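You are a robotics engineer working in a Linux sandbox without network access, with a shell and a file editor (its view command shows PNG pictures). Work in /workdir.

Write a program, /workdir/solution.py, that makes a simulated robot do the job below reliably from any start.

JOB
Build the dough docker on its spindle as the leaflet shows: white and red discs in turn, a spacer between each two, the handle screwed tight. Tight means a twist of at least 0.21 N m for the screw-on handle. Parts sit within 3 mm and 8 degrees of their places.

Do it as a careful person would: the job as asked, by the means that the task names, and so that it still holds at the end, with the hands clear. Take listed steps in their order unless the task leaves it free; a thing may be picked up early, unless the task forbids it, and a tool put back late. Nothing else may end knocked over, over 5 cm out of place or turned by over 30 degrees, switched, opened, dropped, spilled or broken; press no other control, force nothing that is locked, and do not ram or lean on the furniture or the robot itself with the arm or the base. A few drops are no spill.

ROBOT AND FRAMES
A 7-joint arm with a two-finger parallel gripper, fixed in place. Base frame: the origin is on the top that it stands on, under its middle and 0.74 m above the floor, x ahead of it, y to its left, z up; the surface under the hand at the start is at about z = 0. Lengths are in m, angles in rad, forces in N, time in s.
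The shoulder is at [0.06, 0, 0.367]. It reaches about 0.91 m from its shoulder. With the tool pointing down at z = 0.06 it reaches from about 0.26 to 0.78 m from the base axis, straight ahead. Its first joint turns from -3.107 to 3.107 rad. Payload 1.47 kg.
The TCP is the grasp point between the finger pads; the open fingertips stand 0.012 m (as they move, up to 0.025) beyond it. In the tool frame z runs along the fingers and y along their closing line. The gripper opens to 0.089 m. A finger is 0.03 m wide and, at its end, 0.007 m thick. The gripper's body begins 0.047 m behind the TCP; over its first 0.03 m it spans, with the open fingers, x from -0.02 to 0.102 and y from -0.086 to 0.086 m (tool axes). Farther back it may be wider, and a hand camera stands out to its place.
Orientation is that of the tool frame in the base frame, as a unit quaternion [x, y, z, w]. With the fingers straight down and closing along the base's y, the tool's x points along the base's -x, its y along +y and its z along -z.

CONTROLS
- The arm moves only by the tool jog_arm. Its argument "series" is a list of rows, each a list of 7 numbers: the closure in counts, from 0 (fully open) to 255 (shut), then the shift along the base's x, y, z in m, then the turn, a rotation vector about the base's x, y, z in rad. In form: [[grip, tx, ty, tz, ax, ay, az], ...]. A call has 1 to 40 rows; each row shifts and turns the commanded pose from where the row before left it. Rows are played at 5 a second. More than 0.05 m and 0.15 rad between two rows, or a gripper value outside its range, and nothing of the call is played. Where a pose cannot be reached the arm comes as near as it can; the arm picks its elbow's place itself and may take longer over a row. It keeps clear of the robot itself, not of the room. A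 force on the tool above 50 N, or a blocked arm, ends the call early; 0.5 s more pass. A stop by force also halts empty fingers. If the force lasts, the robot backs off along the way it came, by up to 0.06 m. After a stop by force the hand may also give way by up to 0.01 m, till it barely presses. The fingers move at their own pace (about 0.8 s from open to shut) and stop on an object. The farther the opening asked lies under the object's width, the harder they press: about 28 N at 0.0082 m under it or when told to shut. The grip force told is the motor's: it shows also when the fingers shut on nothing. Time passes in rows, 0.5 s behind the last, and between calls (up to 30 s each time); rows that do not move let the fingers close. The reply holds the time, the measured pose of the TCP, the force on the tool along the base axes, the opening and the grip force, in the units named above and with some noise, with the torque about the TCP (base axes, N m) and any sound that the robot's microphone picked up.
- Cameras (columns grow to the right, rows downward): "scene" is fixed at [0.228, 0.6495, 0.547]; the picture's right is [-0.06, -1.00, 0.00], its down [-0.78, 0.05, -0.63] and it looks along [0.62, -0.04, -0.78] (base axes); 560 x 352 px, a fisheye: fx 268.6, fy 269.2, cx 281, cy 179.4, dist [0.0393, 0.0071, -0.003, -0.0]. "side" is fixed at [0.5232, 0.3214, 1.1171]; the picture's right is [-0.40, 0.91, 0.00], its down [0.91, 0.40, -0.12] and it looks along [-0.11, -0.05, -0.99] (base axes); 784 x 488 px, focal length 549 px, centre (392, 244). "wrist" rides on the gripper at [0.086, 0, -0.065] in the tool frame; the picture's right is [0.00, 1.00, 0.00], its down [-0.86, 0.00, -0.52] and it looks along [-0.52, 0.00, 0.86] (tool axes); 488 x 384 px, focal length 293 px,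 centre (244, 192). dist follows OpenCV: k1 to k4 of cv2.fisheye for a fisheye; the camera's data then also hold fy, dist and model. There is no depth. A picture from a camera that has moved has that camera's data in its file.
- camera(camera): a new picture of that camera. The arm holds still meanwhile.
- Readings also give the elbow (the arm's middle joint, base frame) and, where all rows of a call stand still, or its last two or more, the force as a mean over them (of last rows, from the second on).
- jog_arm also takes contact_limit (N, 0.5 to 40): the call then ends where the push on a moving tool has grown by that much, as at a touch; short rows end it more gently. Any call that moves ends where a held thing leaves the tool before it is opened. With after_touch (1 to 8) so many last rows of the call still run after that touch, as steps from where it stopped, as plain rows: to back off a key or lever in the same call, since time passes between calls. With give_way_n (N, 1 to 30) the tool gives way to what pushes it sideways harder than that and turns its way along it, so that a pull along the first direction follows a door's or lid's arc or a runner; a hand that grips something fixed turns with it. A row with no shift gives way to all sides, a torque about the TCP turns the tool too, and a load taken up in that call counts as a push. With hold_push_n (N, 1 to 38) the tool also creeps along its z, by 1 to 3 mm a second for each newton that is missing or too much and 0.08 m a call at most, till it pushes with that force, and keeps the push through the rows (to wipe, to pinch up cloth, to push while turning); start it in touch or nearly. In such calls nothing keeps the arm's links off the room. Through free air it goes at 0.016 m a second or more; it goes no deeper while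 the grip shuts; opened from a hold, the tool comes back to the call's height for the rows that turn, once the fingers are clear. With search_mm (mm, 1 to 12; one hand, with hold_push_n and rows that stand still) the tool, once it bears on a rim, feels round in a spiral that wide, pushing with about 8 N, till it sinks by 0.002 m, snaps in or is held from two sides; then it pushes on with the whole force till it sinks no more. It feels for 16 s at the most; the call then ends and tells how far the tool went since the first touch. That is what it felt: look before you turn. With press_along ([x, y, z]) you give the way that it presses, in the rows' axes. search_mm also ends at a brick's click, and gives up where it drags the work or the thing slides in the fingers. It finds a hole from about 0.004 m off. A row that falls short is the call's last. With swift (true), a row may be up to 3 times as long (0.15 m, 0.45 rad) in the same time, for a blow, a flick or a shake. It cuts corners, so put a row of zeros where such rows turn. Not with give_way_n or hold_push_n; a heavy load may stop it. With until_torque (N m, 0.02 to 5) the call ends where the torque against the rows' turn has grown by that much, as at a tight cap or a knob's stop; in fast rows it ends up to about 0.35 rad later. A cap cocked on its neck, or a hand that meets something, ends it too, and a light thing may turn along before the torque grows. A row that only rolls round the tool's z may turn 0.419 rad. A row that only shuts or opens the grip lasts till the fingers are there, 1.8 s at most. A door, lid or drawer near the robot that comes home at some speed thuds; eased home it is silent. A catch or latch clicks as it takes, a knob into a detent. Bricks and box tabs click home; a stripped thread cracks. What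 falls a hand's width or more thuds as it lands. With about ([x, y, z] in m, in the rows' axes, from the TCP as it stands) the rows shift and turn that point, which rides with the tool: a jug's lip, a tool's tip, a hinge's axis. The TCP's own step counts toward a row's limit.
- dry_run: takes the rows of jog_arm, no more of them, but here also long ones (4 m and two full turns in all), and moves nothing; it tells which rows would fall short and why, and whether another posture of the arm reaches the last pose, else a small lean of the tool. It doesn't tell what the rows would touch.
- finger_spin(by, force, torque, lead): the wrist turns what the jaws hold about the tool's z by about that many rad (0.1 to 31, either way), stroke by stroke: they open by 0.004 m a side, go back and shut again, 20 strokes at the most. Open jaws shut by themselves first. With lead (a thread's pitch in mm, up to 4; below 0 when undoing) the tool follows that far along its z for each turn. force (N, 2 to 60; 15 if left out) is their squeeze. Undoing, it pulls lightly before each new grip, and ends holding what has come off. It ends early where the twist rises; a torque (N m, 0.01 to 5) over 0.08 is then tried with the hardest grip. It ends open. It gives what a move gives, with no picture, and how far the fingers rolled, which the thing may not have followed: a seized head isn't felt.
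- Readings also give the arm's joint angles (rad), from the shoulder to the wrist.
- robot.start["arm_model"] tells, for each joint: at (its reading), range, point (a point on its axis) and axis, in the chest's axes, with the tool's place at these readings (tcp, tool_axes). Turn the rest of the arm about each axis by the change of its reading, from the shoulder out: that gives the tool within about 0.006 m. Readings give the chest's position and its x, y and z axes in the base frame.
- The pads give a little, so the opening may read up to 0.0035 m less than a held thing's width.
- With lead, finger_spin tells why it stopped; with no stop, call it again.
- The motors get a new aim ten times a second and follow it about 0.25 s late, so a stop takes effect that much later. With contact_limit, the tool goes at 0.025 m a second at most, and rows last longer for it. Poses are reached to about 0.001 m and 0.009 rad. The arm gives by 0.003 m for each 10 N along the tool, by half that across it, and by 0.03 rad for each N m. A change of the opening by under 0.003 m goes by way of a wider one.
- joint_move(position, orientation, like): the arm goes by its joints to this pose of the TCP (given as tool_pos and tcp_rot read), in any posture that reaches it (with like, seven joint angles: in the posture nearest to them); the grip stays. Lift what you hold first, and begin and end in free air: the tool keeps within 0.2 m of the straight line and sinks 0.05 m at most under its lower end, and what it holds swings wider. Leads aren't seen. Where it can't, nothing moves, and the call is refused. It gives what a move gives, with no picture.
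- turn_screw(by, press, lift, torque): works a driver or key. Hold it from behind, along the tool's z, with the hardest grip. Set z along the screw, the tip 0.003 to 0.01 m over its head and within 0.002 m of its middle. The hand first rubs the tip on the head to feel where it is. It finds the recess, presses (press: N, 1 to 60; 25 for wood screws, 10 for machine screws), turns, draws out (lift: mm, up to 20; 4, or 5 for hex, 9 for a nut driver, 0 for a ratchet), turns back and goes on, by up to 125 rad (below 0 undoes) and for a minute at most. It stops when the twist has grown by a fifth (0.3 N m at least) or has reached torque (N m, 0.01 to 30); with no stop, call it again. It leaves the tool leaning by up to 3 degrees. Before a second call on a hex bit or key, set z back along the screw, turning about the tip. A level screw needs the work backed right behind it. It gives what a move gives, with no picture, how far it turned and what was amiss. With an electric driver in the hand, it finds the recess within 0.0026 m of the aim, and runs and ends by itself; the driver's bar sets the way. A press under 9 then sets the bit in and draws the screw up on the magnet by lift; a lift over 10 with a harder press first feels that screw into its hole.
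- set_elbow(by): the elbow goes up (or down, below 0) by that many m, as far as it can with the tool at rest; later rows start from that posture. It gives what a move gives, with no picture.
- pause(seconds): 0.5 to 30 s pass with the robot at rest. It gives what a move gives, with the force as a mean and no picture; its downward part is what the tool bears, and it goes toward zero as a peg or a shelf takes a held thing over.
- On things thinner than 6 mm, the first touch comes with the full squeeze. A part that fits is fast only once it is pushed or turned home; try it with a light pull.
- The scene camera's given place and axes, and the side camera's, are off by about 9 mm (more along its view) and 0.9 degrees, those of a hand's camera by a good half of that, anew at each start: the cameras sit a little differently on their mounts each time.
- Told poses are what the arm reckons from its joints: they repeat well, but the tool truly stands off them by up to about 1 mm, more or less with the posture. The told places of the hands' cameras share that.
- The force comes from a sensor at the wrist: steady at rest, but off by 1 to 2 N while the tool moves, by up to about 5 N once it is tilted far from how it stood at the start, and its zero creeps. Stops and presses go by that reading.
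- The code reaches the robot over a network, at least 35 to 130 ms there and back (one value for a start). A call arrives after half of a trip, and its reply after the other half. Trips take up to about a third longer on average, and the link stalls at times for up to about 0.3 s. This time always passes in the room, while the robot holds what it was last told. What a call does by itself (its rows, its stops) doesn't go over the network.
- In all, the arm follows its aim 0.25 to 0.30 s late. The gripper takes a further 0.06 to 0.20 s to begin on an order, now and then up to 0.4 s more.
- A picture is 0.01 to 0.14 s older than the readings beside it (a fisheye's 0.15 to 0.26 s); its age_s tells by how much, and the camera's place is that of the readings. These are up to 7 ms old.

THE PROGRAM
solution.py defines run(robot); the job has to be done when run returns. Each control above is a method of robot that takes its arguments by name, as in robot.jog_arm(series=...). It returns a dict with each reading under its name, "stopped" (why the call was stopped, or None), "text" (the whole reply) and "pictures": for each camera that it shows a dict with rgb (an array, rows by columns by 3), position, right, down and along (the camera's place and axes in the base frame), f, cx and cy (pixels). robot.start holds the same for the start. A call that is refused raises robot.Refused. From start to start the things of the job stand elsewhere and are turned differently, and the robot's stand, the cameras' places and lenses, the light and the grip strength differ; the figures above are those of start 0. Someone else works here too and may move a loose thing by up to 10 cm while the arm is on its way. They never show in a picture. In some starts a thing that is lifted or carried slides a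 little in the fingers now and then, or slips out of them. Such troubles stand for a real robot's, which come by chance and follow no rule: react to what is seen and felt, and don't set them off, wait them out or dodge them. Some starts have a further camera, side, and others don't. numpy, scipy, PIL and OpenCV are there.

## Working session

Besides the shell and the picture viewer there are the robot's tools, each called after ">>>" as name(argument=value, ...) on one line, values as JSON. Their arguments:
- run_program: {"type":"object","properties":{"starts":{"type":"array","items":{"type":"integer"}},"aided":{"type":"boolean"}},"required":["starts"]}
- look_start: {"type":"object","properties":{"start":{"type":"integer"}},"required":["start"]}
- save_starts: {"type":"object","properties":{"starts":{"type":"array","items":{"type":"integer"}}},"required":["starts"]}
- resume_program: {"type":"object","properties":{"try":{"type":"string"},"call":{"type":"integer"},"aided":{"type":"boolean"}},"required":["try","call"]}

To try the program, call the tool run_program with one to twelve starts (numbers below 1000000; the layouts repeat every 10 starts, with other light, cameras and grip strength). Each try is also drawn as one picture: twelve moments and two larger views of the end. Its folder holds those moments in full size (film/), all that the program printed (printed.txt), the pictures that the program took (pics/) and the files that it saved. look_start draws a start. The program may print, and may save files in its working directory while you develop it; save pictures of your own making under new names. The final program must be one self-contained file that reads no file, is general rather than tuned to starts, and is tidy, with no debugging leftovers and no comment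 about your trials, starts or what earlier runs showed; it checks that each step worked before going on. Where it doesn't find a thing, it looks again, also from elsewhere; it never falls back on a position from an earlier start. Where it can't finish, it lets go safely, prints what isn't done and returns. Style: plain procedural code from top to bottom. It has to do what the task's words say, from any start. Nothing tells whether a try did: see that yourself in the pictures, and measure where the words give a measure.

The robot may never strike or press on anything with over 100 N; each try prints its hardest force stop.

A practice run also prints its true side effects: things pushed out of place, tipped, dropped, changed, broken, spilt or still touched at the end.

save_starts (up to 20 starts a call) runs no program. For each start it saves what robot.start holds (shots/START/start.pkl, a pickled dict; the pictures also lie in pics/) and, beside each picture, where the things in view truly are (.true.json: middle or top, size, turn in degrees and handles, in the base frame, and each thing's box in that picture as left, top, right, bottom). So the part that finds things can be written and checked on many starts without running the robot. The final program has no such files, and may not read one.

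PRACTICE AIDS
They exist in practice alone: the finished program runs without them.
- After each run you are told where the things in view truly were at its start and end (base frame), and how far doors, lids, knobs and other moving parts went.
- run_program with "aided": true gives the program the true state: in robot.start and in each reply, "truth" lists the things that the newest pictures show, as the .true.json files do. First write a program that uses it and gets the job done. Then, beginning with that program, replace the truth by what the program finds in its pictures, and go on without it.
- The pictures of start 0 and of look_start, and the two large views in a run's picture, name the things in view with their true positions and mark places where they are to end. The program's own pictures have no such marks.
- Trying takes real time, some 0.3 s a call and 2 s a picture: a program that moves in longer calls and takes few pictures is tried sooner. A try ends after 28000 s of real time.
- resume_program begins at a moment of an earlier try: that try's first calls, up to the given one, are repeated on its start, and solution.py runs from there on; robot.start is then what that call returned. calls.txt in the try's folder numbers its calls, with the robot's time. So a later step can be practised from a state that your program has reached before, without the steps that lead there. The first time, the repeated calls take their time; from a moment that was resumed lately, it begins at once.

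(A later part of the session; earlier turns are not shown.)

```bash
cd /workdir; cat w/vis0.py w/vis1.py w/ba0.py w/sheet.py w/e6.py
```

```text
import numpy as np, cv2, pickle
from scipy.spatial.transform import Rotation as Rot
from scipy.optimize import least_squares
def unit(v): return v/np.linalg.norm(v,axis=-1,keepdims=True)
def rv(w): return cv2.Rodrigues(np.asarray(w,float))[0]
def mkview(pic):
    R=np.c_[pic['right'],pic['down'],pic['along']]; u,_,v=np.linalg.svd(R)
    return dict(p=np.array(pic['position']),R=u@v,f=pic['f'],c=np.array([pic['cx'],pic['cy']])-0.5,img=cv2.GaussianBlur(pic['rgb'].astype(np.float32),(0,0),0.6),rgb=pic['rgb'])
def campose(v,m): return v['p']+v['R']@m[:3], v['R']@rv(m[3:])
def proj(v,m,P):
    p,R=campose(v,m); q=(P-p)@R
    return v['c']+v['f']*q[...,:2]/q[...,2:]
def sample(img,uv):
    s=uv.shape[:-1]; uv=uv.reshape(s[0],-1,2).astype(np.float32)
    return cv2.remap(img,uv[...,0],uv[...,1],cv2.INTER_CUBIC,borderMode=cv2.BORDER_REPLICATE).reshape(*s,-1)
def find_edges(v,uv,n,reach):
    s=np.arange(-reach-1,reach+1.01,0.5); t=np.c_[-n[:,1],n[:,0]]
    g=uv[:,None,None]+s[None,:,None,None]*n[:,None,None]+np.array([-1,0,1.])[None,None,:,None]*t[:,None,None]
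    pr=sample(v['img'],g).mean(2)
    d=np.linalg.norm(pr[:,2:]-pr[:,:-2],axis=2); s=s[1:-1]
    peak=(d[:,1:-1]>=d[:,:-2])&(d[:,1:-1]>d[:,2:])
    sc=d[:,1:-1]*peak*np.exp(-0.5*(s[1:-1]/reach)**2)
    k=sc.argmax(1)+1; i=np.arange(len(k))
    a,b,c=d[i,k-1],d[i,k],d[i,k+1]
    off=s[k]+0.25*(a-c)/np.minimum(a-2*b+c,-1e-6)
    ok=(sc.max(1)>0)&(uv[:,0]>3)&(uv[:,0]<484)&(uv[:,1]>3)&(uv[:,1]<380)
    return uv+np.where(ok,off,0)[:,None]*n, ok*np.clip(b/12,0,1)
def circle(r,z,n):
    a=(np.arange(n)+0.5)*2*np.pi/n; u=np.c_[np.cos(a),np.sin(a),0*a]
    return u*r+[0,0,z], np.c_[-u[:,1],u[:,0],0*a], u
def square(h,z,n,part=0.8):
    P=[];T=[];U=[]
    for k in range(4):
        u=np.array([np.cos(k*np.pi/2),np.sin(k*np.pi/2),0]); t=np.array([-u[1],u[0],0])
        for s in np.linspace(-part,part,n): P.append(u*h+t*h*s+[0,0,z]); T.append(t); U.append(u)
    return np.array(P),np.array(T),np.array(U)
def behind(P,eye,z,r):
    k=(z-P[:,2])/(eye[2]-P[:,2]); Q=P+k[:,None]*(eye-P)
    return (k>0)&(np.hypot(Q[:,0],Q[:,1])<r)
def disc(eye,G,red):
    P1,T1,_=circle(G['hub'],G['dh'],48); P2,T2,_=square(G['hole'],G['dh'],7,0.7)
    a=np.arange(12)*np.pi/6+red*np.pi/12; u=np.c_[np.cos(a),np.sin(a),0*a]
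    side=unit(np.cross(u,eye-0.025*u)); P=[];T=[]
    for r in (0.0225,0.0245,0.0265):
        for s in (-1,1):
            P.append(u*r+s*side*(G['pin']-G['taper']*(r-0.0245))); T.append(u-s*side*G['taper'])
    P.append(u*G['tip']);T.append(side)
    P=np.vstack(P);T=np.vstack(T)
    vis=~behind(P,eye,0.006,0.0208)
    return np.vstack([P1,P2,P]),np.vstack([T1,T2,T]),np.r_[np.ones(76,bool),vis]
def ring(eye,G):
    h=G['rh']
    P1,T1,_=circle(G['ro'],h,48);P2,T2,_=circle(G['ri'],h,36);P3,T3,U3=circle(G['ro'],-h,48);P4,T4,U4=circle(G['ri'],-h,36)
    return np.vstack([P1,P2,P3,P4]),np.vstack([T1,T2,T3,T4]),np.r_[np.ones(84,bool),np.sum(U3*unit(eye-P3),1)>0.12,behind(P4,eye,h,0.0098)]
def spindle(eye,G):
    P=[];T=[];V=[]
    def add(p,t,v): P.append(p);T.append(t);V.append(np.broadcast_to(v,len(p)))
    def shaft_hides(p,r=0.011):
        e=eye[:2]-p[:,:2]; k=-np.sum(p[:,:2]*e,1)/np.sum(e*e,1)
        return (k>0)&(np.linalg.norm(p[:,:2]+k[:,None]*e,axis=1)<r)&(p[:,2]+k*(eye[2]-p[:,2])<0.23)
    p,t,u=square(G['sh'],G['zs'],6,0.7); add(p,t,~shaft_hides(p,0.005))
    p,t,u=square(G['sh'],G['zc'],5,0.7); add(p,t,u@eye>0.02)
    p,t,u=circle(G['col'],G['zc'],36); add(p,t,~shaft_hides(p))
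    p,t,u=square(G['hold'],G['zh'],14,0.9); add(p,t,~shaft_hides(p,0.016))
    for sx in (-1,1):
        for sy in (-1,1):
            z=np.linspace(0.095,0.2,22); p=np.c_[0*z+sx*G['sh'],0*z+sy*G['sh'],z]
            add(p,np.tile([0,0,1.],(len(z),1)),(sx*eye[0]>0.007)!=(sy*eye[1]>0.007))
    side=unit(np.array([-eye[1],eye[0],0])); z=np.linspace(0.216,0.223,6)
    for s in (-1,1): add(s*side*G['stud']+z[:,None]*[0,0,1],np.tile([0,0,1.],(6,1)),True)
    p,t,u=circle(G['st'],G['zt'],16); add(p,t,u@unit(eye*[1,1,0])<-0.3)
    return np.vstack(P),np.vstack(T),np.concatenate(V)
def rounded(h,rc,n):
    # outline of a rounded square by normal direction
    P=[];U=[]
    for k in range(4):
        R=rv([0,0,k*np.pi/2])
        for s in np.linspace(-1,1,n): P.append(R@[h,s*(h-rc)*0.9,0]);U.append(R@[1,0,0])
        for a in (0.4,0.785,1.17):
            u=np.array([np.cos(a),np.sin(a),0]); P.append(R@([h-rc,h-rc,0]+rc*u));U.append(R@u)
    return np.array(P),np.array(U)
def handle(eye,G):
    p,u=rounded(G['hw'],G['hrc'],6); P=[p+[0,0,G['ht']]];T=[np.c_[-u[:,1],u[:,0],u[:,2]]];V=[u@unit(eye*[1,1,0])<0.2]
    a=np.arctan2(eye[1],eye[0]); d=np.hypot(eye[0],eye[1]); z=np.linspace(0.012,0.07,16)
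    for s in (-1,1):
        b=a+s*np.arccos(min(0.014/d,1)); u=np.array([np.cos(b),np.sin(b),0]); c=np.sign(u)*(G['hw']-G['hrc'])+G['hrc']*u
        P.append(c+z[:,None]*[0,0,1]);T.append(np.tile([0,0,1.],(16,1)));V.append(np.ones(16,bool))
    p,t,u=circle(G['fl'],G['fz'],36); P.append(p);T.append(t);V.append(u@unit(eye*[1,1,0])>0.3)
    return np.vstack(P),np.vstack(T),np.concatenate(V)
G=dict(hub=0.0189,dh=0.0055,hole=0.00715,pin=0.0019,taper=0.15,tip=0.029,ro=0.0158,ri=0.0105,rh=0.0049,sh=0.00682,zs=0.2082,zc=0.0883,col=0.0149,hold=0.077,zh=0.0557,stud=0.0039,st=0.003,zt=0.2267,hw=0.0125,hrc=0.0036,ht=0.076,fl=0.015,fz=0.005)
MOUNT=np.array([3.85,0.55,5.2,1.1,-2.4,3.5])/1000
def mdl(k,eye): return disc(eye,G,k=='red') if k in('red','white') else ring(eye,G) if k=='ring' else spindle(eye,G) if k=='spindle' else handle(eye,G)
def fit(v,k,t,R,sig,reaches=(5,3,2,1.5),mask=None):
    t0,R0=np.array(t,float),R.copy(); t=t0.copy(); sig=np.array(sig,float); cp,cR=campose(v,MOUNT)
    for reach in reaches:
        P,T,vis=mdl(k,(cp-t)@R)
        if mask is not None: vis=vis&mask(P)
        P,T=P[vis],T[vis]
        uv=proj(v,MOUNT,P@R.T+t); tn=unit(proj(v,MOUNT,(P+1e-4*T)@R.T+t)-uv); n=np.c_[-tn[:,1],tn[:,0]]
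        e,w=find_edges(v,uv,n,reach)
        for _ in range(3):
            A=P@R.T; q=(A+t-cp)@cR; r=np.sum((v['c']+v['f']*q[:,:2]/q[:,2:]-e)*n,1)
            g=(v['f']/q[:,2:]*np.c_[n,-np.sum(n*q[:,:2],1)/q[:,2]])@cR.T
            J=np.c_[g,np.cross(A,g)]; W=w/(1+(r/(0.3*reach))**2)/0.7**2
            x=np.r_[t-t0,Rot.from_matrix(R@R0.T).as_rotvec()]
            d=-np.linalg.solve(J.T@(J*W[:,None])+np.diag(sig**-2),J.T@(W*r)+x/sig**2)
            t=t+d[:3]; R=rv(d[3:])@R
    return t,R,float(np.mean((abs(r)<0.7)*w))
def tool(v):
    Tc=np.array([[0,1,0],[-0.856,0,-0.517],[-0.517,0,0.856]]).T
    R=v['R']@Tc.T; return v['p']-R@CAM_P,R
def yawof(R): return np.arctan2(R[1,0],R[0,0])
def tip(w): return 0.012+np.sqrt(0.055**2-(w/2-0.0089)**2)-0.04204
def cnt(w): return int(round(255*(1-w/0.0887)))
def see(): return mkview(shot()['pictures']['wrist'])
import sys; sys.path.insert(0,'w')
import vis0
from vis0 import *
def proj(v,m,P):
    p,R=campose(v,m[:6]); q=(P-p)@R; q=q[...,:2]/q[...,2:]
    return v['c']+v['f']*(1+m[6])*q*(1+m[7]*np.sum(q*q,-1,keepdims=True))
G=dict(hub=0.019,dh=0.0055,hole=0.0072,pin=0.002,taper=0.15,tip=0.029,ro=0.016,ri=0.0103,rh=0.0045,sh=0.007,zs=0.208,zc=0.088,col=0.015,hold=0.077,zh=0.056,stud=0.004,st=0.003,zt=0.227,hw=0.012,hrc=0.004,ht=0.077,fl=0.015,fz=0.002)
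idx=list(range(1,24))+[30,31,32,33]
S=[pickle.load(open(f'runs/004_start6/shot_{i}.pkl','rb')) for i in idx]
V=[mkview(s['pictures']['wrist']) for s in S]
O=[]
for t in pickle.load(open(f'runs/003_start6/shot_8.pkl','rb'))['truth']:
    k={'pin disc':'red' if t['size'][0]<0.0575 else 'white','spacer ring':'ring','docker spindle':'spindle','screw-on handle':'handle'}.get(t['name'])
    if k: O.append([k,np.r_[t['centre'][:2],0 if k in('spindle','handle') else t['centre'][2],np.radians(t['yaw'])]])
def model(k,x,v,m,G):
    R=rv([0,0,x[3]]); eye=(campose(v,m[:6])[0]-x[:3])@R
    P,T,vis=disc(eye,G,k=='red') if k in('red','white') else ring(eye,G) if k=='ring' else spindle(eye,G) if k=='spindle' else handle(eye,G)
    return P@R.T+x[:3],T@R.T,vis
def pn(k,x,v,m,G):
    P,T,vis=model(k,x,v,m,G); uv=proj(v,m,P); t=unit(proj(v,m,P+1e-4*T)-uv)
    return uv,np.c_[-t[:,1],t[:,0]],vis
m=np.array([4.24,0.38,4.72,0.72,-3.32,6.71,0,0])/1000
pairs=[]
for i,v in enumerate(V):
    for j,(k,x) in enumerate(O):
        uv=proj(v,m,x[:3]+[0,0,0.1*(k=='spindle')]); d=(x[:3]-v['p'])@v['R'][:,2]
        if d>0 and 25<uv[0]<463 and 20<uv[1]<(240 if abs(uv[0]-244)>90 else 330) and not (k=='spindle' and i>8) and (d<0.25 or k=='spindle' or (k in('red','white') and d<0.38)) and (k=='handle')==(i>=23): pairs.append((i,j))
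used=sorted({j for i,j in pairs}); O=[O[j] for j in used]; pairs=[(i,used.index(j)) for i,j in pairs]
print(len(pairs))
keys=['hub','hole','pin','tip','ro','ri','rh','sh','zs','zc','col','hold','zh','stud','zt','dh','hw','hrc','ht','fl','fz']
for it,reach in enumerate([4,3,2,2,1.5]):
    M=[]
    for i,j in pairs:
        uv,n,vis=pn(*O[j],V[i],m,G); e,w=find_edges(V[i],uv,n,reach); M.append((e,n,w*vis))
    def unpack(z):
        g=dict(G); g.update(zip(keys,z[8:8+len(keys)])); return z[:8],g,z[8+len(keys):].reshape(-1,4)
    z0=np.r_[m,[G[k] for k in keys],np.concatenate([x for k,x in O])]
    def res(z,split=False):
        m,g,X=unpack(z); r=[]
        for (i,j),(e,n,w) in zip(pairs,M):
            P,_,_=model(O[j][0],X[j],V[i],m,g); r.append((np.sum((proj(V[i],m,P)-e)*n,1)*w)[w>0])
        if split: return r
        r.append((X[:,2]-[{'ring':0.005,'spindle':0,'handle':0}.get(k,0.006) for k,x in O])/0.0005); r.append((z-z0)*3)
        return np.concatenate(r)
    z=z0.copy()
    for k in range(2):
        r=res(z); J=np.array([(res(z+1e-6*e)-r)/1e-6 for e in np.eye(len(z))]).T
        w=1/(1+(r/0.5)**2); z=z-np.linalg.solve(J.T@(J*w[:,None]),J.T@(w*r))
    m,G,X=unpack(z)
    for o,x in zip(O,X): o[1]=x
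    print(reach,np.median(abs(res(z))).round(3),(m*1000).round(2))
print({k:round(float(G[k])*1000,2) for k in keys})
for k,x in O: print(k,(x[:3]*1000).round(1),np.degrees(x[3]).round(1))
print([(p,round(float(np.median(abs(r))),2)) for p,r in zip(pairs,res(z,True))])
ims=[]
for i,v in enumerate(V):
    im=cv2.resize(v['rgb'][:,:,::-1],None,fx=4,fy=4,interpolation=cv2.INTER_CUBIC)
    for a,j in pairs:
        if a==i:
            uv,n,vis=pn(*O[j],v,m,G)
            for p in uv[vis]: cv2.circle(im,tuple(((p+0.5)*4-0.5).round().astype(int).tolist()),1,(0,255,0),-1)
    ims.append(im)
cv2.imwrite('w/a.png',np.vstack([np.hstack([ims[i][y:y+700,750:1150] for i,y in [(1,650),(2,650),(3,450),(7,450)]]),np.hstack([ims[i][y:y+700,750:1150] for i,y in [(24,450),(25,450),(26,300),(21,800)]])]))
import sys,glob,cv2,numpy as np
# sheet.py out scale cols files...
out,sc,cols=sys.argv[1],float(sys.argv[2]),int(sys.argv[3])
ims=[]
for f in sys.argv[4:]:
    im=cv2.imread(f); im=cv2.resize(im,(int(488*sc),int(384*sc)),interpolation=cv2.INTER_CUBIC if sc>1 else cv2.INTER_AREA)
    cv2.putText(im,f.split('/')[-1][:12],(3,14),0,0.5,(0,255,255),1); ims.append(im)
while len(ims)%cols: ims.append(ims[0]*0)
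cv2.imwrite(out,np.vstack([np.hstack(ims[i:i+cols]) for i in range(0,len(ims),cols)]))
import pickle
def run(robot):
    w=Record(robot=robot,aim=(np.zeros(3),np.eye(3)),grip=0); note(w,robot.start)
    take_plain_posture(w); print(w.reading['joint angles'],w.reading['clock'])
    H=None; out=[]
    def shot():
        nonlocal H
        r=robot.camera(camera='wrist'); out.append(r)
        for t in r['truth']:
            if t['name'] in('granite holder','docker spindle'): H=np.array(t['centre'])
    for t in robot.start['truth']:
        if t['name'] in('granite holder','docker spindle'): H=np.array(t['centre'])
    shot()
    V=[[0.36,az,0.36,0,0,-0.32] for az in np.arange(-1.5,1.51,0.6)]+[[0.6,az,0.36,0,0,-0.62] for az in np.arange(1.5,-1.51,-0.5)]
    for v in V:
        if H is None or np.linalg.norm((from_polar(v)[0]-H)[:2])<0.42:
            ok=move(w,sweep([w.aim,from_polar(v)])); print(np.round(v,2),ok,w.reading['joint angles'],'' if ok else w.reading['text']); shot()
    pickle.dump(out,open('survey.pkl','wb'))
```

```bash
cd /workdir; for s in 0 1 2 3 4 5 16 7 8 9; do ls runs/008_start$s/pics | wc -l; done; ls runs/008_start0/pics; python w/sheet.py w/a.png 0.8 4 runs/008_start0/pics/*wrist.png
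```

```text
22
20
20
20
20
20
22
22
22
20
000_scene.json
000_scene.png
000_side.json
000_side.png
000_wrist.json
000_wrist.png
002_wrist.json
002_wrist.png
005_wrist.json
005_wrist.png
007_wrist.json
007_wrist.png
009_wrist.json
009_wrist.png
012_wrist.json
012_wrist.png
014_wrist.json
014_wrist.png
017_wrist.json
017_wrist.png
019_wrist.json
019_wrist.png
```

View /workdir/w/a.png

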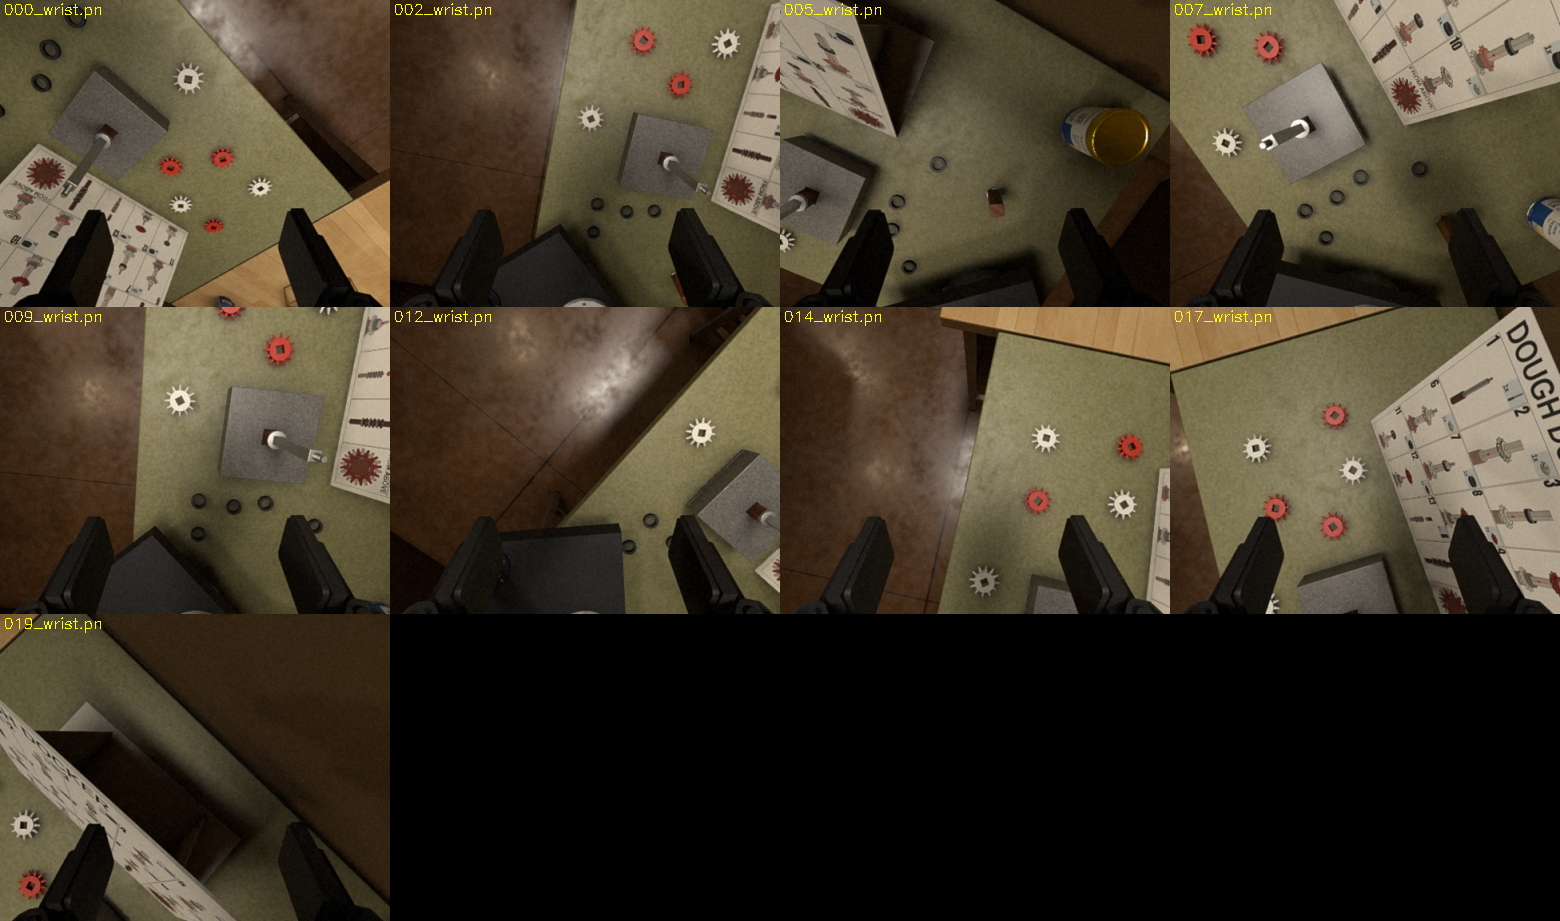

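```bash
cd /workdir; f=""; for s in 1 2 3 4 5 16 7 8 9; do f="$f $(ls runs/008_start$s/pics/*wrist.png | sed -n '2p;4p;5p;8p')"; done; python w/sheet.py w/a.png 0.6 6 $f; python - <<'E'
import pickle
S=pickle.load(open('/workdir/runs/008_start0/survey.pkl','rb'))
print(S[0].keys()); print(S[0]['pictures']['wrist'].keys())
for t in S[0]['truth']: print(t)
E
```

```text
dict_keys(['stopped', 'text', 'taken', 'truth', 'pictures'])
dict_keys(['position', 'right', 'down', 'along', 'f', 'cx', 'cy', 'age_s', 'rgb'])
{'name': 'pin disc', 'centre': [0.312, 0.36, 0.006], 'size': [0.058, 0.058, 0.012], 'yaw': -101.0, 'tilt': 0, 'foot_top_z': [0.0, 0.012]}
{'name': 'spacer ring', 'centre': [0.213, 0.181, 0.005], 'size': [0.032, 0.032, 0.01], 'yaw': -119.0, 'tilt': 0, 'foot_top_z': [0.0, 0.01]}
{'name': 'pin disc', 'centre': [0.506, 0.317, 0.006], 'size': [0.057, 0.057, 0.012], 'yaw': -117.0, 'tilt': 0, 'foot_top_z': [0.0, 0.012]}
{'name': 'spacer ring', 'centre': [0.165, 0.123, 0.005], 'size': [0.032, 0.032, 0.01], 'yaw': -118.0, 'tilt': 0, 'foot_top_z': [0.0, 0.01]}
{'name': 'pin disc', 'centre': [0.621, 0.335, 0.006], 'size': [0.058, 0.058, 0.012], 'yaw': -93.0, 'tilt': 0, 'foot_top_z': [0.0, 0.012]}
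{'name': 'spacer ring', 'centre': [0.262, 0.125, 0.005], 'size': [0.032, 0.032, 0.01], 'yaw': -102.0, 'tilt': 0, 'foot_top_z': [0.0, 0.01]}
{'name': 'pin disc', 'centre': [0.484, 0.432, 0.006], 'size': [0.057, 0.057, 0.012], 'yaw': -72.0, 'tilt': 0, 'foot_top_z': [0.0, 0.012]}
{'name': 'spacer ring', 'centre': [0.318, 0.09, 0.005], 'size': [0.032, 0.032, 0.01], 'yaw': -153.0, 'tilt': 0, 'foot_top_z': [0.0, 0.01]}
{'name': 'pin disc', 'centre': [0.567, 0.526, 0.006], 'size': [0.058, 0.058, 0.012], 'yaw': -49.0, 'tilt': 0, 'foot_top_z': [0.0, 0.012]}
{'name': 'spacer ring', 'centre': [0.37, -0.019, 0.005], 'size': [0.032, 0.032, 0.01], 'yaw': -158.0, 'tilt': 0, 'foot_top_z': [0.0, 0.01]}
{'name': 'pin disc', 'centre': [0.7, 0.42, 0.006], 'size': [0.057, 0.057, 0.012], 'yaw': -9.0, 'tilt': 0, 'foot_top_z': [0.0, 0.012]}
{'name': 'screw-on handle', 'centre': [0.274, -0.107, 0.039], 'size': [0.03, 0.03, 0.077], 'yaw': -102.0, 'tilt': 0, 'foot_top_z': [0.0, 0.077]}
{'name': 'docker spindle', 'centre': [0.396, 0.212, 0.12], 'size': [0.03, 0.03, 0.215], 'yaw': -135.0, 'tilt': 0, 'foot_top_z': [0.012, 0.227]}
{'name': 'granite holder', 'centre': [0.396, 0.212, 0.028], 'size': [0.156, 0.156, 0.056], 'yaw': -135.0, 'tilt': 0, 'foot_top_z': [0.0, 0.056]}
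```

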